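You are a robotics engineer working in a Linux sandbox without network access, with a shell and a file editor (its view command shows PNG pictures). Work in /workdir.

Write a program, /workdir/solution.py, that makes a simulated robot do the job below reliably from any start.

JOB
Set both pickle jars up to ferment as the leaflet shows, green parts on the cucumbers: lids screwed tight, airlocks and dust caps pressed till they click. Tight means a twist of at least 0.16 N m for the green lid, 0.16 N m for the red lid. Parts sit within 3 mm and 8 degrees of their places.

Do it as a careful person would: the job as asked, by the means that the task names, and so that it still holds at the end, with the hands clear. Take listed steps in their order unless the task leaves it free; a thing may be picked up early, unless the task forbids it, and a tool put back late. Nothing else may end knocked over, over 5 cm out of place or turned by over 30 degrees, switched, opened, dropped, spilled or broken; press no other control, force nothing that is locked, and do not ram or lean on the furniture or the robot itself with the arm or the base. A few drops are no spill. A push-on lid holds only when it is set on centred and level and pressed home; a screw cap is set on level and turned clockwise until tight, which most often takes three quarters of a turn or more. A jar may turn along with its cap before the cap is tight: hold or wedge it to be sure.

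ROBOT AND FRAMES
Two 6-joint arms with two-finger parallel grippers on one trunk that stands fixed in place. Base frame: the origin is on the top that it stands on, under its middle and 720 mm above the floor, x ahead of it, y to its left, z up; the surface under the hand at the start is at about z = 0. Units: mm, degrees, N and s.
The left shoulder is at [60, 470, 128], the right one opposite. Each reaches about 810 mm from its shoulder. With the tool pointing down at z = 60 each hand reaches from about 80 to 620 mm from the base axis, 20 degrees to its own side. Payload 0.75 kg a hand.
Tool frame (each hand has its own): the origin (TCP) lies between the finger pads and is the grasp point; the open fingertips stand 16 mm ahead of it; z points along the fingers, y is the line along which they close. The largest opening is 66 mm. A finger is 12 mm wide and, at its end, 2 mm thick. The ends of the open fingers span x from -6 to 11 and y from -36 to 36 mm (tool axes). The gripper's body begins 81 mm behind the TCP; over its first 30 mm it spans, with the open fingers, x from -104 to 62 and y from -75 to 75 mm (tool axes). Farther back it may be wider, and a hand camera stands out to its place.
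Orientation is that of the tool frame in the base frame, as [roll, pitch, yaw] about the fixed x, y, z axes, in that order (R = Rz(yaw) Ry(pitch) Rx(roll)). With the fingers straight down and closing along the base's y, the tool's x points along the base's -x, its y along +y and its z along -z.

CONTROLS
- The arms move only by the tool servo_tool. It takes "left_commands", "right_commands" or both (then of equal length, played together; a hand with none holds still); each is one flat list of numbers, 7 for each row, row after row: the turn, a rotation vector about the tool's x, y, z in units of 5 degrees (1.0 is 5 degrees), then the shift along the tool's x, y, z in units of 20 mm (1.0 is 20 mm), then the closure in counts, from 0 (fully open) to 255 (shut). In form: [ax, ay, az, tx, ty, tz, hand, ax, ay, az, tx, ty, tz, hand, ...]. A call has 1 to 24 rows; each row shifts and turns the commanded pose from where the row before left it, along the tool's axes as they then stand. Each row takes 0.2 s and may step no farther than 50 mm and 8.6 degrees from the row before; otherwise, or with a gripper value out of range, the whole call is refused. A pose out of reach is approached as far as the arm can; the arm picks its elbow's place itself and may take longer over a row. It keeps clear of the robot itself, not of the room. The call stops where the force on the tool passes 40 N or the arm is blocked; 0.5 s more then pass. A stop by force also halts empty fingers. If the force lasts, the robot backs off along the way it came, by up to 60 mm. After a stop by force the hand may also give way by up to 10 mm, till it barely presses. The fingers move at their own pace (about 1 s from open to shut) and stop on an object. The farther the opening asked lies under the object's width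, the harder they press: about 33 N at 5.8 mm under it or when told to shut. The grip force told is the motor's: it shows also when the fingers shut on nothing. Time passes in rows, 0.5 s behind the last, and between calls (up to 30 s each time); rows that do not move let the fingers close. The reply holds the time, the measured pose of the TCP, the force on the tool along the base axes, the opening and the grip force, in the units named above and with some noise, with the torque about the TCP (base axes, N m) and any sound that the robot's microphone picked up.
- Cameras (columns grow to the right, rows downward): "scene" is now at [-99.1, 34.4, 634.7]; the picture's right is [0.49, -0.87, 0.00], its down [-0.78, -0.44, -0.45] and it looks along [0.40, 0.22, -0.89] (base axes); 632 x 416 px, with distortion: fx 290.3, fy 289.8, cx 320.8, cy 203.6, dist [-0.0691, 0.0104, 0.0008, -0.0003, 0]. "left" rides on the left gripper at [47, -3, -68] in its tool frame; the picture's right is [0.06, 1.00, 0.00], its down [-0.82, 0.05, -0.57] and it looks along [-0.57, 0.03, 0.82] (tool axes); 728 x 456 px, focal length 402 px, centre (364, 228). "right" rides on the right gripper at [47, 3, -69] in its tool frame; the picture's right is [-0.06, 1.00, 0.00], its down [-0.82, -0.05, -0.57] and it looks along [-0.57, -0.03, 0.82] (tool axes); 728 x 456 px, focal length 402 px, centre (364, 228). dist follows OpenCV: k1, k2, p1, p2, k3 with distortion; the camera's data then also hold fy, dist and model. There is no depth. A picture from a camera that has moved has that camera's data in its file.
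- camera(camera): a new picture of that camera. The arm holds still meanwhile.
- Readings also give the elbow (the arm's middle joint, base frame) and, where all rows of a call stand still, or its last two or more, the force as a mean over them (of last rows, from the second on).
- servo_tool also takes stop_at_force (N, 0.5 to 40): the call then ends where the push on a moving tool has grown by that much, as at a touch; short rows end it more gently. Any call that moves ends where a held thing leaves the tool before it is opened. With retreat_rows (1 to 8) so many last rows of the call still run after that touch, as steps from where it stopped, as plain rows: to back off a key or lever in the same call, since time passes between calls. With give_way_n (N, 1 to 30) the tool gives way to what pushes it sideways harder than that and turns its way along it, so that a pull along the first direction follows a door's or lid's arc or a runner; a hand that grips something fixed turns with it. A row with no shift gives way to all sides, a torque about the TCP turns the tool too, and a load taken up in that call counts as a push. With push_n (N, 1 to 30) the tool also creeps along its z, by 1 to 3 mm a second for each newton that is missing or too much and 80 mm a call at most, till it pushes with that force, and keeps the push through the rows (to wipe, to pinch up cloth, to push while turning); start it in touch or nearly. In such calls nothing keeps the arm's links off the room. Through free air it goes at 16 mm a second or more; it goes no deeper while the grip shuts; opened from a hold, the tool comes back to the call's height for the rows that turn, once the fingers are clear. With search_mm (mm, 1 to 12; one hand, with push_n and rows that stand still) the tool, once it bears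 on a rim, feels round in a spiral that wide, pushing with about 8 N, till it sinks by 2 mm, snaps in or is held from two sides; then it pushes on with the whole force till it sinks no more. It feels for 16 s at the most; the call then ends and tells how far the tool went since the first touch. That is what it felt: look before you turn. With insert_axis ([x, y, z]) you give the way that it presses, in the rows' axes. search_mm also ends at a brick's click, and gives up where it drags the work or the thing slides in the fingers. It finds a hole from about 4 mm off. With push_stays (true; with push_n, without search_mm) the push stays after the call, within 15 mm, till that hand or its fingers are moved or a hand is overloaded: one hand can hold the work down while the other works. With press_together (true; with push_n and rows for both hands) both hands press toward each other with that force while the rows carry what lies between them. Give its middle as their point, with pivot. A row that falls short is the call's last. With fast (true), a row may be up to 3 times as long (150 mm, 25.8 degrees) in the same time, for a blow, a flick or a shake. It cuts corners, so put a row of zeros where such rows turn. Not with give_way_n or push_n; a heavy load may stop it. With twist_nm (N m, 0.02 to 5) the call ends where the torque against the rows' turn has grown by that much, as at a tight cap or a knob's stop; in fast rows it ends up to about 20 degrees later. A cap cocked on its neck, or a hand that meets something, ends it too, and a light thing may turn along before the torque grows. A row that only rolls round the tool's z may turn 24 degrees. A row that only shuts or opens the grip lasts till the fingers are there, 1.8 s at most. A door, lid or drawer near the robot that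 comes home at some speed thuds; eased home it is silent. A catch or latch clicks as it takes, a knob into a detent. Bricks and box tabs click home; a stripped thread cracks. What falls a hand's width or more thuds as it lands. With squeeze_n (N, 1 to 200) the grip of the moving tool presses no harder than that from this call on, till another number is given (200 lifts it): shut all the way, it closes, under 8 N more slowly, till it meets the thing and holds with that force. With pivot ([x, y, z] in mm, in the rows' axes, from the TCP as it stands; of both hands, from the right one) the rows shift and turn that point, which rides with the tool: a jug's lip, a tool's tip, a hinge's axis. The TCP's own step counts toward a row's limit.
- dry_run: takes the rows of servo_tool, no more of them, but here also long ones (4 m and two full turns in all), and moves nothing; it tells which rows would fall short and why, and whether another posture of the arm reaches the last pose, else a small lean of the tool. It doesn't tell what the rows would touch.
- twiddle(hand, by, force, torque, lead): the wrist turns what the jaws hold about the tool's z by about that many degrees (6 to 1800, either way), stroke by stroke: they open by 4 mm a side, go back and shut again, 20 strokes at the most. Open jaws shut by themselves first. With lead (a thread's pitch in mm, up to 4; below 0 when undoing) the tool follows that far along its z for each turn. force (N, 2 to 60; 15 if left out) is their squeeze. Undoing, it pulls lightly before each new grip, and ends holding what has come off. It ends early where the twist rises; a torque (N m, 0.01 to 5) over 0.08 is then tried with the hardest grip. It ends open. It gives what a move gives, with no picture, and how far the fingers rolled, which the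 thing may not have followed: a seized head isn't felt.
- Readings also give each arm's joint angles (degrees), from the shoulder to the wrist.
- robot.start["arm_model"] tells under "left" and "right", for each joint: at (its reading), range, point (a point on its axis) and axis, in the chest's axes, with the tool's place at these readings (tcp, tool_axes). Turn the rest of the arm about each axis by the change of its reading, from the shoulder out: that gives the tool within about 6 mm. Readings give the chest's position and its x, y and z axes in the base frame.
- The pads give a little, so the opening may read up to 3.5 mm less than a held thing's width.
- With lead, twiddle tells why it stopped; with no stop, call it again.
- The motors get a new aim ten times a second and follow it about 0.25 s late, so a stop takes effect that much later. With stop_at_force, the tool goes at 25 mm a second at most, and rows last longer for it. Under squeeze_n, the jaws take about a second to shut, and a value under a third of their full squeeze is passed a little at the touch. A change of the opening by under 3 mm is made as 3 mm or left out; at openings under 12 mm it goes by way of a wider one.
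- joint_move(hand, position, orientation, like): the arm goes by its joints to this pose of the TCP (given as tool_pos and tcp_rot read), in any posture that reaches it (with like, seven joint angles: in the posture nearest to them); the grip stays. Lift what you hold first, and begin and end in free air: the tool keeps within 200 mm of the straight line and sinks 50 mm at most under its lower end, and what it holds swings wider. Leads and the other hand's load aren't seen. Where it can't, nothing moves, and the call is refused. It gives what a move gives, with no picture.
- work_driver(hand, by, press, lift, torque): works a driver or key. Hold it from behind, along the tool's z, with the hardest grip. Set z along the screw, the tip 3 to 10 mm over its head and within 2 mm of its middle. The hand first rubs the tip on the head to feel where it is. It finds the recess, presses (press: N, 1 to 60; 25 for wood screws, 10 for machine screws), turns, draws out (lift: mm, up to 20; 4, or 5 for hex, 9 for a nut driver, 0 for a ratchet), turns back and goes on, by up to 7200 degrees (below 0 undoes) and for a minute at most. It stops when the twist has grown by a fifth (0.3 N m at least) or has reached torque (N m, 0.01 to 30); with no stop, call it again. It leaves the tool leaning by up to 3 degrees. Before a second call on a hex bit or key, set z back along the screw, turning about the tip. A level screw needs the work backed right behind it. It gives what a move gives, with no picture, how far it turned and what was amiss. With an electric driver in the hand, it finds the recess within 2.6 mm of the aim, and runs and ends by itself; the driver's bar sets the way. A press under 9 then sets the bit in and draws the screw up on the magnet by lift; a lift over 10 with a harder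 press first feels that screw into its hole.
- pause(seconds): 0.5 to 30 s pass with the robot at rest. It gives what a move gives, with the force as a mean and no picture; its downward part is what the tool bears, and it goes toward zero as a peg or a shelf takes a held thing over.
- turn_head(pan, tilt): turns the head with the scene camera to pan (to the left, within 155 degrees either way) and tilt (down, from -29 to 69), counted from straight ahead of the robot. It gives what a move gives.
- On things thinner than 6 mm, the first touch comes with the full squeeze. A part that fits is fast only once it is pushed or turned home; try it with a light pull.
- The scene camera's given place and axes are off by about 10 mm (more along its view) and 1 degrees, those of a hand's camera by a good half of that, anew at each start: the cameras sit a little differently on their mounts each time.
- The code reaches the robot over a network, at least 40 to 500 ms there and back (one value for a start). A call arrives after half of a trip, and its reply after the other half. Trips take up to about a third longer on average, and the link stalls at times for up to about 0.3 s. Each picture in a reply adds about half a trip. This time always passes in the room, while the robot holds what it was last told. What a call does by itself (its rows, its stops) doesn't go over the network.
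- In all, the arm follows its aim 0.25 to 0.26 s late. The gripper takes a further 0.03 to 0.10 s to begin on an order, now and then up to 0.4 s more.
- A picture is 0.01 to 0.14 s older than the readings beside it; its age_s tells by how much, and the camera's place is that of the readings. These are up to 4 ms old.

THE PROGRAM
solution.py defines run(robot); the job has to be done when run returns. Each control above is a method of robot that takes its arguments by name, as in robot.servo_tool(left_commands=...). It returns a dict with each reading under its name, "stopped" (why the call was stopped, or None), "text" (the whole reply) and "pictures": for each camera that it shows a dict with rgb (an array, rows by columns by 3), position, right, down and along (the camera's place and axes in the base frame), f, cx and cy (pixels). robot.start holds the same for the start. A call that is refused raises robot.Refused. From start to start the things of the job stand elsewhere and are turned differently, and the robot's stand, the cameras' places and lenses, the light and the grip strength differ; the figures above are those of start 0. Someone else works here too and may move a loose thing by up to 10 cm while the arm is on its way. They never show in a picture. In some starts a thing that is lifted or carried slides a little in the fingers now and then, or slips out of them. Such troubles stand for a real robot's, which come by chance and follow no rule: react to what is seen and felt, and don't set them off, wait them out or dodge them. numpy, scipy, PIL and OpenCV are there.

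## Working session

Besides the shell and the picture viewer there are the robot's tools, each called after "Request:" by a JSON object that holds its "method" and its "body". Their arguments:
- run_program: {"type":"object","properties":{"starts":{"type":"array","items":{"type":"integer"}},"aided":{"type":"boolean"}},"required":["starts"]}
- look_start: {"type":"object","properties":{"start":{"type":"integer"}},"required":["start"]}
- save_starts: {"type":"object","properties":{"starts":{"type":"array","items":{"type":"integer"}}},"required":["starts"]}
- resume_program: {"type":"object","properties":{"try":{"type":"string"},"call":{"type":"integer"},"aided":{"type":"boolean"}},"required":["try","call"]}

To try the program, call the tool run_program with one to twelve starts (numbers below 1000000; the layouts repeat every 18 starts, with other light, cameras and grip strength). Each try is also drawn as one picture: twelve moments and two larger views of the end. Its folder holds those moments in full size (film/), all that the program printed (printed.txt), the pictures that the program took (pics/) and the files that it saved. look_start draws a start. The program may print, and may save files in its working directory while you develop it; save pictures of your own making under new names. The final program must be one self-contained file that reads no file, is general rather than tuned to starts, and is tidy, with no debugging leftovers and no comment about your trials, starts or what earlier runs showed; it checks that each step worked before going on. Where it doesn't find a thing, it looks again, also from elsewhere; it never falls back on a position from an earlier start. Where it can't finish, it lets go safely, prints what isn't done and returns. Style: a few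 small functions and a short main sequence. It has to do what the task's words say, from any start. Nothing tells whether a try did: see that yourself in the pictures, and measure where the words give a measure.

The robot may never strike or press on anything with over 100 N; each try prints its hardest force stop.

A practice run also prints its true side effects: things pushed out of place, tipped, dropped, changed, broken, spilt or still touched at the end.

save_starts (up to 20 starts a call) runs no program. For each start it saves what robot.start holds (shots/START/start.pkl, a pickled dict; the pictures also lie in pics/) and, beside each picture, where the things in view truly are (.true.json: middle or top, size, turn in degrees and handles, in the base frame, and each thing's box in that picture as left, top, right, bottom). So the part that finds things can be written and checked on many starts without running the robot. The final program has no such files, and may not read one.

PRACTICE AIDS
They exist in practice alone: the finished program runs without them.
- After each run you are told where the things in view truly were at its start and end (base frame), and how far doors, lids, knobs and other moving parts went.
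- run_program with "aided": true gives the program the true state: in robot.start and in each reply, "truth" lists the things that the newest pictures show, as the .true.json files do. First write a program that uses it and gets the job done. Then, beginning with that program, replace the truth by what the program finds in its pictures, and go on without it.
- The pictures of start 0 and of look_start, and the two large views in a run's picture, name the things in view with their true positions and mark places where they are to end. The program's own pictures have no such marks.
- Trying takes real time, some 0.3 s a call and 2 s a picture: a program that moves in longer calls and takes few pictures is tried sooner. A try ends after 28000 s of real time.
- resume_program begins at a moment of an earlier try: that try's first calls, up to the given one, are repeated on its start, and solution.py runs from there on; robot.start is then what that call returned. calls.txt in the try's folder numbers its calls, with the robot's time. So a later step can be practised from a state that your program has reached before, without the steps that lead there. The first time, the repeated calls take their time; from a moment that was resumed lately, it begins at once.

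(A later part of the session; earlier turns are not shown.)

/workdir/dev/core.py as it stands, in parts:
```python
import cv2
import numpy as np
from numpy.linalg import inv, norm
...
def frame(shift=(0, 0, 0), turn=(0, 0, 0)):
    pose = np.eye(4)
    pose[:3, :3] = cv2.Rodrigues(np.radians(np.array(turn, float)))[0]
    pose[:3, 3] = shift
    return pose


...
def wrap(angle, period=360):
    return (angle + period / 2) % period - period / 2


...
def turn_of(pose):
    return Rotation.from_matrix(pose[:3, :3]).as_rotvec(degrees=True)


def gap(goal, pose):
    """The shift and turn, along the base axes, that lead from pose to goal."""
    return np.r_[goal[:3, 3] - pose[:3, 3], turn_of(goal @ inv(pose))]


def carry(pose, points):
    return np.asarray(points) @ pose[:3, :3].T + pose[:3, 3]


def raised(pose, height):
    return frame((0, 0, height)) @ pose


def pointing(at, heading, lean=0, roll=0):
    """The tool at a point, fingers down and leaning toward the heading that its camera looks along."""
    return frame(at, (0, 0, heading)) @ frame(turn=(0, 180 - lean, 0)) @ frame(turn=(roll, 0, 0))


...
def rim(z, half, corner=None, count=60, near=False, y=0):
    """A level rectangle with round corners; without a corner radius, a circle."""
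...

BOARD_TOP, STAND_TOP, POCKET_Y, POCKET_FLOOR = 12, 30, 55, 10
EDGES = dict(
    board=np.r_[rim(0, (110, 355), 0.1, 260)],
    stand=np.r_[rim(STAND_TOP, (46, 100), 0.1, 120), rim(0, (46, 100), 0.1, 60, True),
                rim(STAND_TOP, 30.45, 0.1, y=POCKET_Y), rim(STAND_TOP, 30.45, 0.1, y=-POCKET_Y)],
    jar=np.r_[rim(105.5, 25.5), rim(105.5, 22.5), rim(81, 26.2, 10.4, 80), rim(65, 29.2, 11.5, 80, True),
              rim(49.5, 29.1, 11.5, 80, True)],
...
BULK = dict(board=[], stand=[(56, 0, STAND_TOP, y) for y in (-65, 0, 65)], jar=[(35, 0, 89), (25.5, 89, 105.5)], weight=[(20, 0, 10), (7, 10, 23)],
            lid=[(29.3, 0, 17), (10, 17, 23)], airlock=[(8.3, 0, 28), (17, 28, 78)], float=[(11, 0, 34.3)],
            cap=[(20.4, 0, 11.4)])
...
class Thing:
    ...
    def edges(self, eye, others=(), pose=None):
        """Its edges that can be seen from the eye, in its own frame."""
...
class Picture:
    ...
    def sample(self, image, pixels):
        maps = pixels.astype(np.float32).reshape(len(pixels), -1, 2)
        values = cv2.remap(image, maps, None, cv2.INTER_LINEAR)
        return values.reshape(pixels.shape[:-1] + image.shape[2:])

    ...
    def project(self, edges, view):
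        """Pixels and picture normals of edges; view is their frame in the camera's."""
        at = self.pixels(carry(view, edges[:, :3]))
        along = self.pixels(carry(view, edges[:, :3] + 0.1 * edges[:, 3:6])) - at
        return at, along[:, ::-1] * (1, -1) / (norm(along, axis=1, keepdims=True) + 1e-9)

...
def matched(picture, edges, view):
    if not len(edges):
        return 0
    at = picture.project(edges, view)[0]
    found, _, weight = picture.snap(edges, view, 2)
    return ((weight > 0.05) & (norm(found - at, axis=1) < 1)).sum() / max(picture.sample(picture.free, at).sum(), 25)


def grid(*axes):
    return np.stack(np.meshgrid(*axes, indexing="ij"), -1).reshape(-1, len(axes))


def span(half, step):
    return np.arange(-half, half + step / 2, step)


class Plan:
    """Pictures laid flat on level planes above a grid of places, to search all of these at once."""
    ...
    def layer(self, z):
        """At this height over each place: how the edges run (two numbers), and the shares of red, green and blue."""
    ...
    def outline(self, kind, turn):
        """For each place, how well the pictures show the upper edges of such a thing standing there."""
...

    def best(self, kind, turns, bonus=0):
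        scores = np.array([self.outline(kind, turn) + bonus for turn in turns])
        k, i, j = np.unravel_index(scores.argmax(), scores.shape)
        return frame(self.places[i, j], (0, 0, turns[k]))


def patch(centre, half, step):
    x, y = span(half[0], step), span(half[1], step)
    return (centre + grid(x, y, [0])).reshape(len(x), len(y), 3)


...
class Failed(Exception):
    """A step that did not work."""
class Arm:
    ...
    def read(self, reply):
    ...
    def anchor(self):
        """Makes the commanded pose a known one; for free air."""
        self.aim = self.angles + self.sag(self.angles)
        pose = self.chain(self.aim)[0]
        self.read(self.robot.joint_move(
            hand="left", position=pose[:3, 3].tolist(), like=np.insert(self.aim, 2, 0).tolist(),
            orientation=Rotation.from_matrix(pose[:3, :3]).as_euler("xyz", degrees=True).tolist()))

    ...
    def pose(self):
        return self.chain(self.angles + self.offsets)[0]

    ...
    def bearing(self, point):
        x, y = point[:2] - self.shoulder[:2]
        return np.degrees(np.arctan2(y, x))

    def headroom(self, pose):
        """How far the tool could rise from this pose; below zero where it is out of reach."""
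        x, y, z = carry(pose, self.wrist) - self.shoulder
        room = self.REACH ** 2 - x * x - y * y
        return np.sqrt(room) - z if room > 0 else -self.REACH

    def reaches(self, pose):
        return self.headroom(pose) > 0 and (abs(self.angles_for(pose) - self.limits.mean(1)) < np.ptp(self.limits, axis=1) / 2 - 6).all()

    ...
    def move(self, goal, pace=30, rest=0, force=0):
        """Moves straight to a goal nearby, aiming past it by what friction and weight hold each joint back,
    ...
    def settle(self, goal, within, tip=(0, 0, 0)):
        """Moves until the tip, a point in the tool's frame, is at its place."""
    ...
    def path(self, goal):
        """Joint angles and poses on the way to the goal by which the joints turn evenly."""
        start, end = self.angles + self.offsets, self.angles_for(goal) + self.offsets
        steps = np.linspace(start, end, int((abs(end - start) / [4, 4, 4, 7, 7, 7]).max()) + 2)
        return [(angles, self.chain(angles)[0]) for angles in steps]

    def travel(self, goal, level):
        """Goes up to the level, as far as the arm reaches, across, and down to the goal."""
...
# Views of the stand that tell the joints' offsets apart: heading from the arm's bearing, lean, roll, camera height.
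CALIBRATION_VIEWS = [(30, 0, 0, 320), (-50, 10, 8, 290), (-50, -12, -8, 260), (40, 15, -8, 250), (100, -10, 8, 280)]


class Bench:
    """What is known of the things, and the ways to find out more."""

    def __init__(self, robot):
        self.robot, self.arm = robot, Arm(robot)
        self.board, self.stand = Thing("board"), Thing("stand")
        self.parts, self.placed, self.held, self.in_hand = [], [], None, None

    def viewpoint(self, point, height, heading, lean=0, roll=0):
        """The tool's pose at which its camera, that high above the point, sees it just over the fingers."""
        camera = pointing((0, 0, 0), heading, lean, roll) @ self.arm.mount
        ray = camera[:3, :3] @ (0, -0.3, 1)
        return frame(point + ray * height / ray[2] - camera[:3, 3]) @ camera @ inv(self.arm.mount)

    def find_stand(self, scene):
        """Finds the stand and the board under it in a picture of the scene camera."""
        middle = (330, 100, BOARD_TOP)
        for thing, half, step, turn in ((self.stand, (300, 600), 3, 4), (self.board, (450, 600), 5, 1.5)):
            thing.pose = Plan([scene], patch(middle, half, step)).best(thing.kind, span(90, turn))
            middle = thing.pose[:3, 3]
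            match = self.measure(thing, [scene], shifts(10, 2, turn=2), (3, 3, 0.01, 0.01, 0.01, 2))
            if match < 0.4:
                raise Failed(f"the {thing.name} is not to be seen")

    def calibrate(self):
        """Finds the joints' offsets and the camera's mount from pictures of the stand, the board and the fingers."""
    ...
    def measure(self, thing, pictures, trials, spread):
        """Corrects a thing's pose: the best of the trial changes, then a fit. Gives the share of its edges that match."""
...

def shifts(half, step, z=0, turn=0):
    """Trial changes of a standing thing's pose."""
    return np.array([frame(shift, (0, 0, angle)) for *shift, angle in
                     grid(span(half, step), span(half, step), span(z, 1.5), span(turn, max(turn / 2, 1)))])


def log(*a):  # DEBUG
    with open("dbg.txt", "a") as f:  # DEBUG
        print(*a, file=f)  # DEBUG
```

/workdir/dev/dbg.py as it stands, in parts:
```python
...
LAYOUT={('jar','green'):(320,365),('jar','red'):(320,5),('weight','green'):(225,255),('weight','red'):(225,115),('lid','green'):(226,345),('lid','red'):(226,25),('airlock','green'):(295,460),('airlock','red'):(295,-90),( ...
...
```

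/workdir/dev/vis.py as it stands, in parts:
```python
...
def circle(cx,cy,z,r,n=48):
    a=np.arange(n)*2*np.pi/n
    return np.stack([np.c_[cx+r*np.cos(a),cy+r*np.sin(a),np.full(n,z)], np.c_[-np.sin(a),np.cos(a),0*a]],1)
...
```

View /tmp/m.jpg

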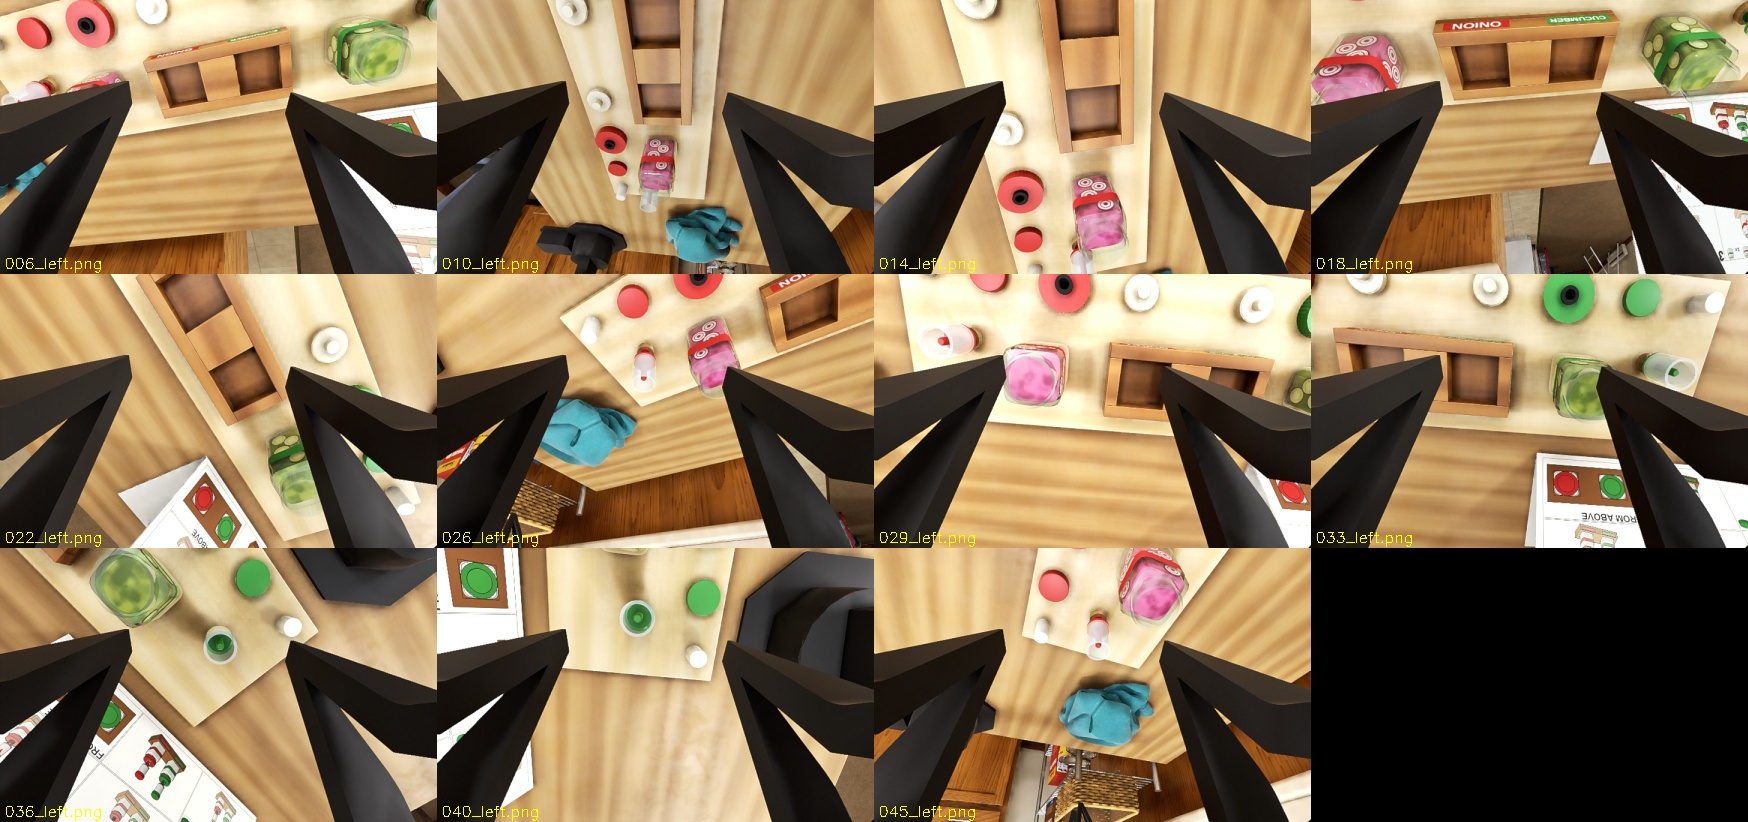

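```bash
cd /workdir; cat > dev/t2.py <<'E'
import pickle,glob,sys
from core import *
from dbg import LAYOUT
np.set_printoptions(suppress=True, linewidth=200, precision=2)
def load(f):
    b,pics=pickle.load(open(f,'rb'))
    for p in pics: p.image=cv2.GaussianBlur(p.rgb.astype(np.float32),(0,0),0.8)
    return b,pics
FACE=dict(jar=(81,20),lid=(17,26),cap=(11.4,17),airlock=(32,10),weight=(10,17),float=(34,8))
if __name__=='__main__':
  for f in sorted(glob.glob('../runs/019*/survey.pkl')):
    b,pics=load(f); plan=Plan(pics[5:],patch(b.board.pose[:3,3],(160,400),2)); M=b.stand.pose@inv(frame((330,185,12)))
    base=np.median(plan.layer(0)[30:130,30:370,2:].reshape(-1,3),0); print(f,base)
    for kind in FACE:
        sc=np.max([plan.outline(kind,t) for t in (np.arange(-45,45,9) if kind=='jar' else [0])],0)
        z,r=FACE[kind]; n=int(r/2); k=cv2.getStructuringElement(cv2.MORPH_ELLIPSE,(2*n+1,)*2).astype(np.float32); col=cv2.filter2D(plan.layer(z)[...,2:],-1,k/k.sum())
        rest=np.ones(sc.shape,bool); s=''
        for c in('green','red'):
            d=norm(plan.places[...,:2]-carry(M,(*LAYOUT[kind,c],12))[:2],axis=2); i=np.unravel_index(np.where(d<5,sc,-1).argmax(),sc.shape); rest&=d>15
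            s+=f' {c} {sc[i]:.2f} {(col[i]-base).round(2)}'
        i=np.unravel_index(np.where(rest,sc,-1).argmax(),sc.shape)
        print(f'{kind:8}',s,' other',round(sc[i],2),carry(inv(M),plan.places[i])[:2].round(),(col[i]-base).round(2))
E
cd dev; python3 t2.py
```

```text
../runs/019_start1/survey.pkl [0.38 0.34 0.27]
jar       green 0.45 [-0.01  0.07 -0.06] red 0.50 [ 0.04 -0.09  0.05]  other 0.38 [238. 330.] [-0.1   0.12 -0.01]
lid       green 0.52 [-0.14  0.09 -0.03] red 0.48 [ 0.01 -0.16 -0.1 ]  other 0.4 [228. 436.] [-0.06  0.08 -0.02]
cap       green 0.79 [-0.13  0.14 -0.01] red 0.75 [ 0.14 -0.1  -0.03]  other 0.67 [226. 255.] [-0.03 -0.01  0.05]
airlock   green 0.69 [-0.09  0.11 -0.01] red 0.50 [-0.02 -0.02  0.05]  other 0.46 [232. 434.] [-0.11  0.13 -0.01]
weight    green 0.58 [-0.04 -0.01  0.05] red 0.50 [-0.04 -0.01  0.05]  other 0.55 [218. 433.] [-0.13  0.14 -0.01]
float     green 0.75 [-0.04 -0.01  0.06] red 0.64 [-0.04 -0.01  0.06]  other 0.61 [228. 342.] [-0.05  0.01  0.05]
../runs/019_start14/survey.pkl [0.38 0.34 0.28]
jar       green 0.49 [ 0.    0.07 -0.07] red 0.49 [ 0.04 -0.08  0.05]  other 0.33 [312. 251.] [ 0.08 -0.02 -0.07]
lid       green 0.43 [-0.17  0.01 -0.07] red 0.58 [ 0.07 -0.12 -0.06]  other 0.36 [231. 436.] [-0.05  0.07 -0.02]
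cap       green 0.76 [-0.11  0.13 -0.02] red 0.75 [ 0.13 -0.09 -0.03]  other 0.67 [224. 256.] [-0.03 -0.01  0.04]
airlock   green 0.73 [-0.08  0.1  -0.02] red 0.48 [-0.02 -0.02  0.04]  other 0.43 [237. 432.] [-0.09  0.11 -0.02]
weight    green 0.55 [-0.03 -0.01  0.04] red 0.58 [-0.03 -0.01  0.04]  other 0.54 [220. -62.] [ 0.12 -0.09 -0.03]
float     green 0.72 [-0.04 -0.01  0.06] red 0.54 [-0.04 -0.01  0.05]  other 0.6 [300. 459.] [-0.08  0.11 -0.02]
../runs/019_start5/survey.pkl [0.4  0.34 0.25]
jar       green 0.49 [-0.01  0.07 -0.06] red 0.56 [ 0.06 -0.1   0.05]  other 0.34 [238. 331.] [-0.13  0.09 -0.02]
lid       green 0.48 [-0.16  0.05 -0.04] red 0.56 [ 0.04 -0.16 -0.08]  other 0.38 [226. 437.] [-0.06  0.08 -0.01]
cap       green 0.78 [-0.13  0.14 -0.01] red 0.76 [ 0.16 -0.11 -0.04]  other 0.68 [226. 255.] [-0.04 -0.    0.05]
airlock   green 0.75 [-0.09  0.11 -0.01] red 0.55 [-0.02 -0.03  0.05]  other 0.46 [238. 269.] [-0.01 -0.    0.02]
weight    green 0.60 [-0.04 -0.    0.05] red 0.55 [-0.04 -0.01  0.05]  other 0.54 [218. 433.] [-0.13  0.14 -0.01]
float     green 0.78 [-0.07 -0.01  0.08] red 0.77 [-0.07 -0.01  0.08]  other 0.62 [228. 341.] [-0.05  0.01  0.05]
../runs/019_start8/survey.pkl [0.38 0.34 0.27]
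jar       green 0.54 [-0.    0.07 -0.06] red 0.53 [ 0.04 -0.08  0.05]  other 0.34 [235. 333.] [-0.14  0.06 -0.05]
lid       green 0.47 [-0.15  0.05 -0.05] red 0.53 [ 0.02 -0.15 -0.09]  other 0.37 [225. 439.] [-0.06  0.08 -0.01]
cap       green 0.77 [-0.11  0.13 -0.01] red 0.76 [ 0.13 -0.09 -0.03]  other 0.66 [225. 255.] [-0.03 -0.    0.04]
airlock   green 0.69 [-0.1   0.12 -0.02] red 0.49 [-0.01 -0.02  0.04]  other 0.45 [231. 433.] [-0.11  0.13 -0.01]
weight    green 0.59 [-0.03 -0.    0.04] red 0.51 [-0.03 -0.01  0.04]  other 0.54 [222. -65.] [ 0.13 -0.09 -0.03]
float     green 0.78 [-0.05 -0.01  0.06] red 0.71 [-0.05 -0.01  0.06]  other 0.63 [227. 343.] [-0.04  0.01  0.04]
```

```bash
cd /workdir; python3 - <<'E'
s=open('dev/core.py').read()
i=s.index('def shifts(')
tail=s[i:]
s=s[:i].rstrip('\n')+'\n'
s+='''
    def survey(self, pictures=()):
        """Finds the stand and all loose parts; where one is missing, looks again from other sides."""
        pictures, middle = list(pictures), self.board.pose
        for views in SURVEY_VIEWS:
            for along, heading in views:
                point = carry(middle, (0, along, 0))
                poses = (self.viewpoint(point, height, self.arm.bearing(point) + heading, lean) for height, lean in SURVEY_STANCES)
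                pose = next((pose for pose in poses if self.arm.reaches(pose) and self.clearance(raised(pose, -60)) > 0), None)
                if pose is not None:
                    self.go(pose)
                    pictures.append(self.arm.picture())
            if self.find_parts(pictures):
                return

    def find_parts(self, pictures):
        corners = carry(self.board.pose, EDGES["board"][:, :3])
        places = patch(self.board.pose[:3, 3], np.ptp(corners, axis=0)[:2] / 2 + 110, 2)
        on_board = (abs(carry(inv(self.board.pose), places)[..., :2]) < BOARD_HALF).all(2)
        places[..., 2] -= BOARD_TOP * ~on_board
        plan, old = Plan(pictures, places), self.stand.pose
        if self.measure(self.stand, pictures, shifts(4, 2, turn=2), FLAT) < MATCH:
            self.stand.pose = plan.best("stand", turn_of(old)[2] + span(45, 3))[0]
            self.measure(self.stand, pictures, shifts(4, 2, turn=2), FLAT)
        for part in self.placed:
            part.pose = self.stand.pose @ inv(old) @ part.pose
        free = (abs(carry(inv(self.stand.pose), places)[..., :2]) > np.add(STAND_HALF, 8)).any(2)
        wood = np.median(plan.layer(0)[on_board][:, 2:], axis=0)
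        loose = sorted((part for part in self.parts if part not in self.placed), key=lambda part: SEARCH_ORDER.index(part.kind))
        for part in loose:
            part.pose = None
        for part in loose:
            likeness = plan.likeness(*PARTS[part.kind].face, wood, SHADES.get(part.name, SHADES.get(part.colour if part.kind in ("lid", "airlock", "cap") else "white")))
            part.pose, score = plan.best(part.kind, span(45, 6) if part.kind == "jar" else [0], likeness * free)
            match = self.measure(part, pictures, shifts(2, 1), FLAT)
            log("FOUND", part.name, part.pose[:3, 3].round(1), turn_of(part.pose)[2].round(), round(score, 2), round(match, 2))  # DEBUG
            if score < 0.22 or match < MATCH:
                part.pose = None
            else:
                free &= norm(places[..., :2] - part.pose[:2, 3], axis=2) > max(size[0] for size in BULK[part.kind]) + 6
        for first, second in zip(loose, loose[1:]):
            if first.kind == second.kind in ("weight", "float") and first.pose is not None and second.pose is not None:
                first.pose, second.pose = sorted((first.pose, second.pose), key=lambda pose: -carry(inv(self.stand.pose), pose[:3, 3])[1])
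        return all(part.pose is not None for part in loose)

    def read_labels(self, pictures):
        """Turns the stand's frame so that the pocket with the green label lies along its y."""
        greener = 0
        for picture in pictures:
            view = inv(picture.pose) @ self.stand.pose
            side = np.sign(inv(view)[0, 3]) * STAND_HALF[0]
            pixels = picture.pixels(carry(view, grid([side], [POCKET_Y, -POCKET_Y], span(6, 2) + STAND_TOP / 2)
                                          + span(20, 2)[:, None, None] * (0, 1, 0))).reshape(21, 2, -1, 2).swapaxes(0, 1)
            if abs(inv(view)[0, 3]) > 2 * abs(side) and picture.sample(picture.free, pixels).all():
                red, green, _ = picture.sample(picture.image, pixels).mean((1, 2)).T
                greener += (green - red) @ (1, -1)
        log("labels", greener)  # DEBUG
        if abs(greener) < 20:
            raise Failed("the stand's labels are not to be seen")
        if greener < 0:
            self.stand.pose = self.stand.pose @ frame(turn=(0, 0, 180))

    def hand_points(self):
        """Points on the underside of the hand and of what it holds, in the tool's frame."""
        up = np.array([0, 12, 25, 45, 70])
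        fingers = [np.c_[x, side * (self.arm.opening / 2 + 2.2 + 0.43 * up), TIP[2] - up]
                   for x in (-1 - 0.36 * up, 8.5 + 0.22 * up) for side in (-1, 1)]
        held = [carry(self.in_hand, rim(foot, radius, count=12)[:, :3]) for radius, foot, _ in BULK[self.held.kind]] if self.held else []
        return np.concatenate(fingers + held + [HAND_BODY])

    def obstacles(self, but=()):
        """Upright cylinders in the hand's way: x, y, radius, top."""
        things = [thing for thing in [self.stand] + self.parts if thing.pose is not None and thing not in (self.held, *but)]
        return np.array([(*self.arm.shoulder[:2], *ARM_FOOT)] + [
            (*carry(thing.pose, (0, y, 0))[:2], radius, thing.pose[2, 3] + top)
            for thing in things for radius, _, top, y in ((*size, 0)[:4] for size in BULK[thing.kind])])

    def clearance(self, pose, but=()):
        points, (x, y, radius, top) = carry(pose, self.hand_points())[..., None], self.obstacles(but).T
        return np.maximum(np.hypot(points[:, 0] - x, points[:, 1] - y) - radius, points[:, 2] - top).min()

    def choose(self, options, rise, but=()):
        """Of (cost, pose) options, a cheap pose that leaves room around the hand and can be left upward."""
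        rated = [(cost - 3 * min(room, 10), k) for k, (cost, pose) in enumerate(options) if (room := self.clearance(pose, but)) > 0]
        for _, k in sorted(rated):
            if self.arm.reaches(raised(options[k][1], rise)) and self.arm.reaches(options[k][1]):
                return options[k][1]
        raise Failed("the hand finds no way to get there")

    def go(self, goal):
        """Takes the hand to the goal, over whatever stands near its way."""
        level, points, (x, y, radius, top) = 0, self.hand_points(), self.obstacles().T
        for _, pose in self.arm.path(goal):
            at = carry(pose, points)[..., None]
            ground = np.where(np.hypot(at[:, 0] - x, at[:, 1] - y) < radius + 25, top, BOARD_TOP)
            level = max(level, pose[2, 3] + (ground + 12 - at[:, 2]).max())
        self.arm.travel(goal, level)

    def see_held(self):
        """Finds how the held part lies in the fingers now."""
        arm, part = self.arm, self.held
        picture = arm.picture()
        if abs(arm.opening - PARTS[part.kind].width) > 4:
            self.held = None
            raise Failed(f"the {part.name} is not in the fingers")
        grip = inv(self.in_hand) @ frame(TIP)
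        slides = np.array([grip @ frame((x, 0, z), (0, pitch, 0)) @ inv(grip) for x, z, pitch in grid(span(4, 1), span(9, 1.5), span(12, 3))])
        for trials, enough in ((np.eye(4)[None], 0.6), (slides, 0.4)):
            part.pose = arm.pose @ self.in_hand
            if self.measure(part, [picture], trials, (2, 2, 2, 1, 1, 1)) > enough:
                self.in_hand = inv(arm.pose) @ part.pose
                log("   in hand", self.in_hand[:3, 3].round(2), np.degrees(self.in_hand[:3, 2]).round(1), arm.opening)  # DEBUG
                show(self, picture, [part], "held")  # DEBUG
                return picture
        show(self, picture, [part], "heldbad")  # DEBUG
        raise Failed(f"the {part.name} lies askew in the fingers")

    def see(self, thing, rise=0):
        """Looks at a thing from where the hand is. It has to be within a few millimetres of where it was."""
        picture, before = self.arm.picture(), thing.pose
        match = self.measure(thing, [picture], shifts(6, 1, rise, 4 if thing.kind in ("jar", "stand") else 0), (2, 2, 0.5 + rise / 3, 0.01, 0.01, 2))
        show(self, picture, [thing], "see")  # DEBUG
        if match < MATCH:
            thing.pose = before
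            raise Failed(f"the {thing.name} is not where it should be")
        return picture


'''
i=tail.index('def log(')
s+=tail[:i]+'''# ---------------------------------------------------------------- handling

def base_of(bench, part):
    """The thing that a part goes onto."""
    kind = PARTS[part.kind].base
    return next((other for other in bench.parts if (other.kind, other.colour) == (kind, part.colour)), bench.stand)


def place_of(bench, part, height):
    """The pose of a part that high above the foot of its base."""
    side = {"green": POCKET_Y, "red": -POCKET_Y}[part.colour] if part.kind == "jar" else 0
    return base_of(bench, part).pose @ frame((0, side, height))


def hover(bench, pose, height):
    """Brings the empty hand over a place, upright and facing away from the shoulder."""
    bench.go(pointing(carry(pose, (0, 0, height)), bench.arm.bearing(pose[:3, 3])))


def pick(bench, part, attempt):
    arm, spec = bench.arm, PARTS[part.kind]

    def grasp(heading, lean):
        rise = spec.grip + 5 * abs(np.sin(np.radians(lean))) * (part.kind != "float")
        return pointing(carry(part.pose, (0, 0, rise)), heading + turn_of(part.pose)[2], lean) @ frame(-TIP)

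    facing = arm.bearing(part.pose[:3, 3]) - turn_of(part.pose)[2] + 50 * attempt * (-1) ** attempt
    options = [(abs(lean) + abs(wrap(heading - facing)) / 15, grasp(heading, lean))
               for heading in range(0, 360, 90 if part.kind == "jar" else 15) for lean in LEANS]
    grip = inv(part.pose) @ bench.choose(options, 70, [part])
    bench.go(raised(part.pose @ grip, 50))
    log("PICK", part.name, "tool", turn_of(part.pose @ grip @ inv(pointing((0, 0, 0), 0))).round(), "room", bench.clearance(part.pose @ grip, [part]).round())  # DEBUG
    bench.see(part)
    arm.settle(raised(part.pose @ grip, BULK[part.kind][-1][2] - spec.grip + 6), 1.2, TIP)
    arm.move(part.pose @ grip, 8)
    arm.settle(part.pose @ grip, 0.6, TIP)
    arm.grip(0)
    bench.held, bench.in_hand, bench.taken_at = part, inv(arm.pose) @ part.pose, part.pose
    log("  gripped", arm.opening, arm.reply["left_grip_force"], gap(arm.pose @ frame(TIP), part.pose @ grip @ frame(TIP)).round(1))  # DEBUG
    arm.move(raised(part.pose @ grip, 30), 8)
    bench.see_held()


def lower(arm, goal, tip, start, end):
    """Steps the tool down from start to end, in mm above the goal. Gives the height at which it met something."""
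    free_push = -np.inf
    for step, height in enumerate(np.linspace(start, end, int((start - end) / 1.9) + 2)[1:]):
        arm.move(raised(goal, height), 4, rest=2)
        reached = gap(arm.pose @ frame(tip), goal @ frame(tip))[2]
        log("     h", height.round(1), gap(arm.pose @ frame(tip), goal @ frame(tip))[:3].round(1), arm.push)  # DEBUG
        if step < 2:
            free_push = max(free_push, arm.push)
        elif arm.push > free_push + 4 and reached > height + 0.3 or reached > height + 4.5:
            return reached
    return None


def insert(bench, part):
    """Carries the held part to its base and lowers it in; where it meets the rim, tries again close by."""
    arm, spec = bench.arm, PARTS[part.kind]
    seat, depth = place_of(bench, part, spec.seat), spec.entry - spec.seat
    facing = arm.bearing(seat[:3, 3])
    options = []
    for turn in range(0, 360, 90 if part.kind == "jar" else 10):
        pose = seat @ frame(turn=(0, 0, turn))
        tool = pose @ inv(bench.in_hand)
        heading = np.degrees(np.arctan2(-tool[0, 1], tool[1, 1]))
        options.append((abs(turn_of(pose @ inv(part.pose))[2] if part.kind == "jar" else wrap(heading - facing)) / 10, tool))
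    stack = [bench.stand] + [other for other in bench.placed if other.colour == part.colour]
    seat = bench.choose(options, depth + 20, stack) @ bench.in_hand
    bench.go(raised(seat @ inv(bench.in_hand), depth + 16))
    for hop in range(20):
        picture = bench.see_held()
        log("   around", [(t.kind, round(matched(picture, t.edges(picture.pose[:3, 3], [part]), inv(picture.pose) @ t.pose), 2)) for t in stack])  # DEBUG
        tip, angle = bench.in_hand[:3, 3], 2.4 * hop
        goal = frame(0.55 * np.sqrt(hop) * np.array([np.cos(angle), np.sin(angle), 0])) @ seat @ inv(bench.in_hand)
        arm.settle(raised(goal, depth + 7), 0.6, tip)
        if part.kind == "float":
            end = depth + 1.5 - carry(inv(bench.in_hand), TIP + [(-5, 0, 0), (5, 0, 0)])[:, 2].min()
            met = lower(arm, goal, tip, depth + 7, end)
            if met is None:
                arm.settle(raised(goal, end), 0.4, tip)
            if met is None or met < end + 4:
                return
        else:
            met = lower(arm, goal, tip, depth + 7, -7)
            if met is None:
                raise Failed(f"the {part.name} meets nothing at its place")
            if met < min(depth / 2, 4):
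                return
        log("   HOP", hop, met)  # DEBUG
        arm.move(raised(goal, depth + 12), 6)
    raise Failed(f"the {part.name} does not go in")


def let_go(bench, width, rise=45):
    """Opens the fingers a little, draws them up and opens them fully."""
    arm = bench.arm
    if bench.held:
        bench.held.pose = frame((arm.pose @ bench.in_hand)[:3, 3], (0, 0, turn_of(arm.pose @ bench.in_hand)[2]))
    pose, bench.held = arm.pose, None
    arm.move(raised(pose, 0.5), 4)
    arm.grip(width)
    arm.move(raised(pose, min(rise, arm.headroom(pose))), 8)
    arm.anchor()
    arm.grip(66)


def check_seat(bench, part, height):
    """Looks whether the part sits that high on its base, and counts it as placed if so."""
    place, turn = place_of(bench, part, height), turn_of(part.pose)[2] if part.pose is not None else 0
    hover(bench, place, BULK[part.kind][-1][2] + 55)
    part.pose = place @ frame(turn=(0, 0, wrap(turn - turn_of(place)[2], 90) if part.kind == "jar" else 0))
    picture = bench.see(part, 6)
    miss = gap(part.pose, place)
    log("  SEAT", part.name, miss.round(1)); truth(picture, part)  # DEBUG
    if norm(miss[:2]) > 5 or abs(miss[2]) > 3.5:
        raise Failed(f"the {part.name} does not sit right")
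    return miss


def press(arm, most):
    """Pushes down harder and harder, from where the tool stands. Tells whether something clicked."""
    pose = arm.pose
    for force in np.arange(6, most + 1, 2):
        if "snap" in arm.sounds or "click" in arm.sounds or arm.pose[2, 3] < pose[2, 3] - 4:
            break
        arm.move(pose, 2, rest=3, force=force)
        log("     press", force, gap(arm.pose, pose)[:3].round(1), arm.push)  # DEBUG
    return "snap" in arm.sounds or "click" in arm.sounds


def click_home(bench, part):
    """Presses a part home with the shut fingertips, unless it has clicked already."""
    arm, spec = bench.arm, PARTS[part.kind]
    if "snap" in arm.sounds or "click" in arm.sounds:
        return
    hover(bench, part.pose, BULK[part.kind][-1][2] + 55)
    bench.see(part, 3)
    goal = pointing(carry(part.pose, (0, 0, spec.face[0])), arm.bearing(part.pose[:3, 3])) @ frame(-TIP)
    start = BULK[part.kind][-1][2] - spec.face[0] + 7
    arm.grip(0)
    arm.move(raised(goal, start + 6), 12)
    arm.settle(raised(goal, start), 0.6, TIP)
    clicked = lower(arm, goal, TIP, start, -6) is not None and press(arm, 36)
    let_go(bench, 0)
    if not clicked:
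        raise Failed(f"the {part.name} does not click")


def screw(bench, lid):
    """Turns the lid clockwise, stroke by stroke, until it takes well over the twist that is asked for."""
    arm, twists, firm = bench.arm, [], 0
    for _ in range(4):
        def grasp():
            return pointing(carry(lid.pose, (0, 0, PARTS["lid"].grip + TIP[2] + 1)), arm.bearing(lid.pose[:3, 3]) + 160)

        bench.go(raised(grasp(), 45))
        bench.see(lid, 4.5)
        arm.settle(raised(grasp(), 20), 1)
        arm.move(grasp(), 6)
        arm.settle(grasp(), 0.6)
        arm.grip(0)
        if abs(arm.opening - PARTS["lid"].width) > 4:
            raise Failed(f"the {lid.name} is not in the fingers")
        goal, twist = grasp(), 0
        while arm.angles[5] > arm.limits[5, 0] + 20 and firm < 4 and twist < 2 * TIGHT:
            goal = goal @ frame(turn=(0, 0, 4 if twist > TIGHT / 2 else 8))
            goal[2, 3] = arm.pose[2, 3] - (2 if twist > TIGHT / 2 else 0.5)
            arm.move(goal, rest=2)
            twists.append(arm.twist)
            twist = arm.twist - np.median(twists[:20])
            firm += twist > 1.5 * TIGHT
            log("     turn", arm.angles[5].round(), round(twist, 2), arm.twist, gap(arm.pose, grasp())[:3].round(1), arm.push)  # DEBUG
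        lid.pose = raised(lid.pose, arm.pose[2, 3] - grasp()[2, 3])
        let_go(bench, 66)
        if firm >= 4 or twist >= 2 * TIGHT:
            return
    raise Failed(f"the {lid.name} does not get tight")


def bring(bench, part, attempt):
    """Takes a loose part and sets it on its base."""
    spec, base = PARTS[part.kind], base_of(bench, part)
    if part.pose is not None:
        hover(bench, place_of(bench, part, spec.entry), 130 if part.kind == "jar" else 55)
        bench.see(base, 1.5 * (part.kind != "jar"))
        pick(bench, part, attempt)
        bench.arm.sounds = ""
        insert(bench, part)
        if part.kind == "airlock":
            press(bench.arm, 24)
        let_go(bench, spec.width + 7)
    check_seat(bench, part, spec.seat)
    bench.placed.append(part)


def recover(bench):
    """Gets the hand free and empty, setting a held part back where it was taken from."""
    arm, part = bench.arm, bench.held
    if part and abs(arm.opening - PARTS[part.kind].width) < 4:
        arm.move(raised(arm.pose, min(35, arm.headroom(arm.pose))), 8)
        goal = bench.choose([(abs(turn_of(pose @ inv(arm.pose))[2]) / 10, pose) for pose in
                             (bench.taken_at @ frame(turn=(0, 0, turn)) @ inv(bench.in_hand) for turn in range(0, 360, 15))], 30)
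        bench.go(raised(goal, 25))
        arm.settle(raised(goal, 20), 0.6, bench.in_hand[:3, 3])
        lower(arm, goal, bench.in_hand[:3, 3], 20, -8)
    let_go(bench, arm.opening + 7)


def fit_part(bench, part):
    """Does one step of the leaflet for one jar, with fresh looks and new tries after a mishap."""
    for attempt in range(5):
        try:
            if attempt:
                recover(bench)
                bench.survey()
            if part not in bench.placed:
                bring(bench, part, attempt)
            if part.kind in FINISH:
                FINISH[part.kind](bench, part)
                check_seat(bench, part, PARTS[part.kind].home)
            return
        except (Failed, bench.robot.Refused) as mishap:
            reason = mishap
            log("MISHAP", part.name, attempt, reason)  # DEBUG
    raise Failed(f"{part.name}: {reason}")


FINISH = dict(lid=screw, airlock=click_home, cap=click_home)


def run(robot):
    bench = Bench(robot)
    bench.find_stand(Picture(robot.start["pictures"]["scene"]))
    pictures = bench.calibrate()
    bench.read_labels(pictures)
    bench.survey(pictures)
    for part in bench.parts:
        save(bench, part.name)  # DEBUG
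        fit_part(bench, part)
    hover(bench, bench.board.pose @ frame((-60, 0, 0)), 330)


'''+tail[i:]+'''

def show(b, pic, things, tag):  # DEBUG
    import dbg2; dbg2.show(b, pic, things, tag)  # DEBUG
def truth(pic, part):  # DEBUG
    import dbg2; dbg2.truth(pic, part)  # DEBUG
def save(b, name):  # DEBUG
    import dbg2; dbg2.save(b, name)  # DEBUG
'''
s=s.replace('import cv2\n','from collections import namedtuple\n\nimport cv2\n',1)
s=s.replace('''BOARD_TOP, STAND_TOP, POCKET_Y, POCKET_FLOOR = 12, 30, 55, 10
''','''BOARD_TOP, BOARD_HALF, STAND_TOP, STAND_HALF, POCKET_Y = 12, (110, 355), 30, (46, 100), 55
TIGHT = 0.16
# The parts in the leaflet's order. Width and height at which the fingertips take one; what it goes onto; the heights on
# that of the rim, of its seat and of its home once screwed or pressed; height and radius of a face that shows its colour.
Spec = namedtuple("Spec", "width grip base entry seat home face")
PARTS = dict(jar=Spec(58, 69, "stand", 30, 10, 10, (81, 20)),
             weight=Spec(13, 12.5, "jar", 105.5, 80.5, 80.5, (10, 17)),
             lid=Spec(58, 3.5, "jar", 105.5, 97.5, 92, (17, 26)),
             airlock=Spec(33, 57, "lid", 23, 14.5, 13.5, (70, 3)),
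             float=Spec(21, 29.5, "airlock", 78, 38, 38, (34, 8)),
             cap=Spec(40, 2.5, "airlock", 78, 71, 70, (11.4, 17)))
# Shares of red, green and blue in a face's colour, beyond those in the board's.
SHADES = {"green": (-0.12, 0.13, -0.01), "red": (0.13, -0.1, -0.03), "white": (-0.04, -0.01, 0.05),
          "green jar": (0, 0.07, -0.07), "red jar": (0.04, -0.09, 0.05)}
SEARCH_ORDER = ["jar", "cap", "lid", "weight", "airlock", "float"]
TIP = np.array([3.5, 0, 15.3])      # between the fingertips, in the tool's frame
ARM_FOOT = (80, 190)                # radius and top
LEANS = (0, 10, -10, 17, -17, 25, -25, 33, 42)
''')
s=s.replace('rim(0, (110, 355), 0.1, 260)','rim(0, BOARD_HALF, 0.1, 260)').replace('(46, 100), 0.1','STAND_HALF, 0.1')
s=s.replace('''        scores = np.array([self.outline(kind, turn) + bonus for turn in turns])
        k, i, j = np.unravel_index(scores.argmax(), scores.shape)
        return frame(self.places[i, j], (0, 0, turns[k]))
''','''        """The likeliest pose of such a thing, and its score."""
        scores = np.array([self.outline(kind, turn) * weight for turn in turns])
        k, i, j = np.unravel_index(scores.argmax(), scores.shape)
        return frame(self.places[i, j], (0, 0, turns[k])), scores.max()

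    def likeness(self, z, radius, ground, shade):
        """For each place, how well a disc at this height differs from the ground's colour by the shade, 0 to 1."""
        size = 2 * int(radius / self.step) + 1
        disc = cv2.getStructuringElement(cv2.MORPH_ELLIPSE, (size, size))
        shares = cv2.filter2D(self.layer(z)[..., 2:], -1, disc / disc.sum())
        seen = shares / (shares.sum(2, keepdims=True) + 1e-6) - ground
        return np.maximum(2 * seen @ shade / ((seen ** 2).sum(2) + norm(shade) ** 2), 0)
''').replace('turns, bonus=0','turns, weight=1').replace('.best(thing.kind, span(90, turn))','.best(thing.kind, span(90, turn))[0]')
s=s.replace('''        self.parts, self.placed, self.held, self.in_hand = [], [], None, None
''','''        self.parts = [Thing(kind, colour) for kind in PARTS for colour in ("green", "red")]
        self.placed, self.held, self.in_hand, self.taken_at = [], None, None, None
''')
s=s.replace('''(100, -10, 8, 280)]
''','''(100, -10, 8, 280)]
# Rounds of views of the board (place along it, heading from the arm's bearing), and the stances to try (height, lean).
SURVEY_VIEWS = [[(-240, -10), (-240, 40), (0, 50), (240, 15), (240, 80)], [(120, -60), (0, 0), (-120, 45), (-320, 20), (320, -40), (120, 100)]]
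SURVEY_STANCES = [(420, -10), (420, 5), (350, -10), (350, 5), (320, 15), (300, 25), (350, -25)]
MATCH = 0.5                         # the share of a thing's edges that has to show
FLAT = (2, 2, 0.3, 0.01, 0.01, 2)   # how far a fit may move a thing that stands on the board
HAND_BODY = np.r_[grid(np.linspace(-104, 62, 9), span(75, 25), [-81]), grid([66], span(24, 24), [-54])]
''')
open('dev/core.py','w').write(s)
E
cat > dev/dbg2.py <<'E'
import numpy as np, cv2, pickle
from numpy.linalg import inv
np.set_printoptions(suppress=True, linewidth=200, precision=2)
def log(*a):
    with open("dbg.txt","a") as f: print(*a,file=f)
cnt=[0]
def show(b,pic,things,tag=''):
    cnt[0]+=1
    im=pic.rgb[...,::-1].copy()
    for t in things:
        if t.pose is None: continue
        E=t.edges(pic.pose[:3,3],[b.held])
        if not len(E): continue
        for u in pic.project(E,inv(pic.pose)@t.pose)[0]:
            if abs(u).max()<1500: cv2.circle(im,tuple(np.round(u*16).astype(int)),12,(255,60,0),-1,cv2.LINE_AA,4)
    cv2.imwrite(f'ov{cnt[0]:03d}_{things[0].name}_{tag}.jpg'.replace(' ','_'),im)
def truth(pic,part):
    tr=getattr(pic,'truth',None)
    if not tr: return
    tr=tr['things'] if isinstance(tr,dict) else tr
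    log('    TRUTH',[(t['name'].split()[-1],t['centre'],t['yaw'],t['tilt']) for t in tr if 'yaw' in t and np.hypot(*(np.array(t['centre'][:2])-part.pose[:2,3]))<30])
def save(b,name):
    r=b.robot; rep=b.arm.reply; b.robot=b.arm.robot=b.arm.reply=None
    pickle.dump(b,open(f'state_{name}.pkl'.replace(' ','_'),'wb')); b.robot=b.arm.robot=r; b.arm.reply=rep
    log('=== STEP',name,'time',rep['time_s'])
E
cat > solution.py <<'E'
import sys; sys.path.insert(0,'/workdir/dev')
import dbg2
from core import *
E
cat > dev/t3.py <<'E'
import sys,time
from t2 import *
import core
core.log=lambda *a: print(*a) if a[0] in('FOUND','labels') else None
for f in sorted(glob.glob('../runs/019*/survey.pkl'))[:int(sys.argv[1])]:
    b,pics=load(f); b.parts=[Thing(kind, colour) for kind in PARTS for colour in ("green", "red")]; b.held=None
    b.read_labels(pics[:5]); t=time.time(); print(b.find_parts(pics[5:]),time.time()-t)
E
cd dev; python3 t3.py 2
```

```text
labels 162.85089111328125
FOUND green jar [318.7 357.5  11.7] 2.0 0.48 0.76
FOUND red jar [312.9  -0.   11.7] -2.0 0.5 0.9
FOUND green cap [219.7 428.5  11.8] -0.0 0.79 0.95
FOUND red cap [211.1 -66.3  11.7] -0.0 0.75 0.98
FOUND green lid [224.7 341.   11.8] 0.0 0.52 0.9
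FOUND red lid [219.4  21.5  11.6] -0.0 0.48 1.0
FOUND green weight [221.3 250.8  11.7] 0.0 0.58 0.79
FOUND red weight [219.8 111.7  11.7] 0.0 0.47 0.84
FOUND green airlock [295.8 453.4  11.7] -0.0 0.69 0.98
FOUND red airlock [285.7 -96.7  11.9] 0.0 0.46 0.85
FOUND green float [221.2 498.5  11.8] -0.0 0.75 0.97
FOUND red float [ 209.4 -136.2   11.9] 0.0 0.62 0.89
True 2.9997854232788086
labels 98.0598373413086
FOUND green jar [331.9 378.3  12.3] -1.0 0.49 0.79
FOUND red jar [342.6  20.7  12.2] 2.0 0.48 0.83
FOUND green cap [230.3 441.2  12.2] 0.0 0.75 0.93
FOUND red cap [244.9 -50.8  12.3] -0.0 0.76 0.97
FOUND green lid [238.  355.1  12.2] 0.0 0.41 0.87
FOUND red lid [248.5  35.1  12.3] 0.0 0.58 0.92
FOUND green weight [243.8 125.6  12.3] 0.0 0.59 0.93
FOUND red weight [238.3 266.4  12.3] 0.0 0.53 0.67
FOUND green airlock [304.6 471.3  12.1] -0.0 0.72 0.97
FOUND red airlock [322.3 -78.2  12.4] 0.0 0.45 0.94
FOUND green float [227.8 511.4  12.2] 0.0 0.74 0.99
FOUND red float [ 247.2 -120.4   12.2] 0.0 0.54 0.95
True 3.3664865493774414
```

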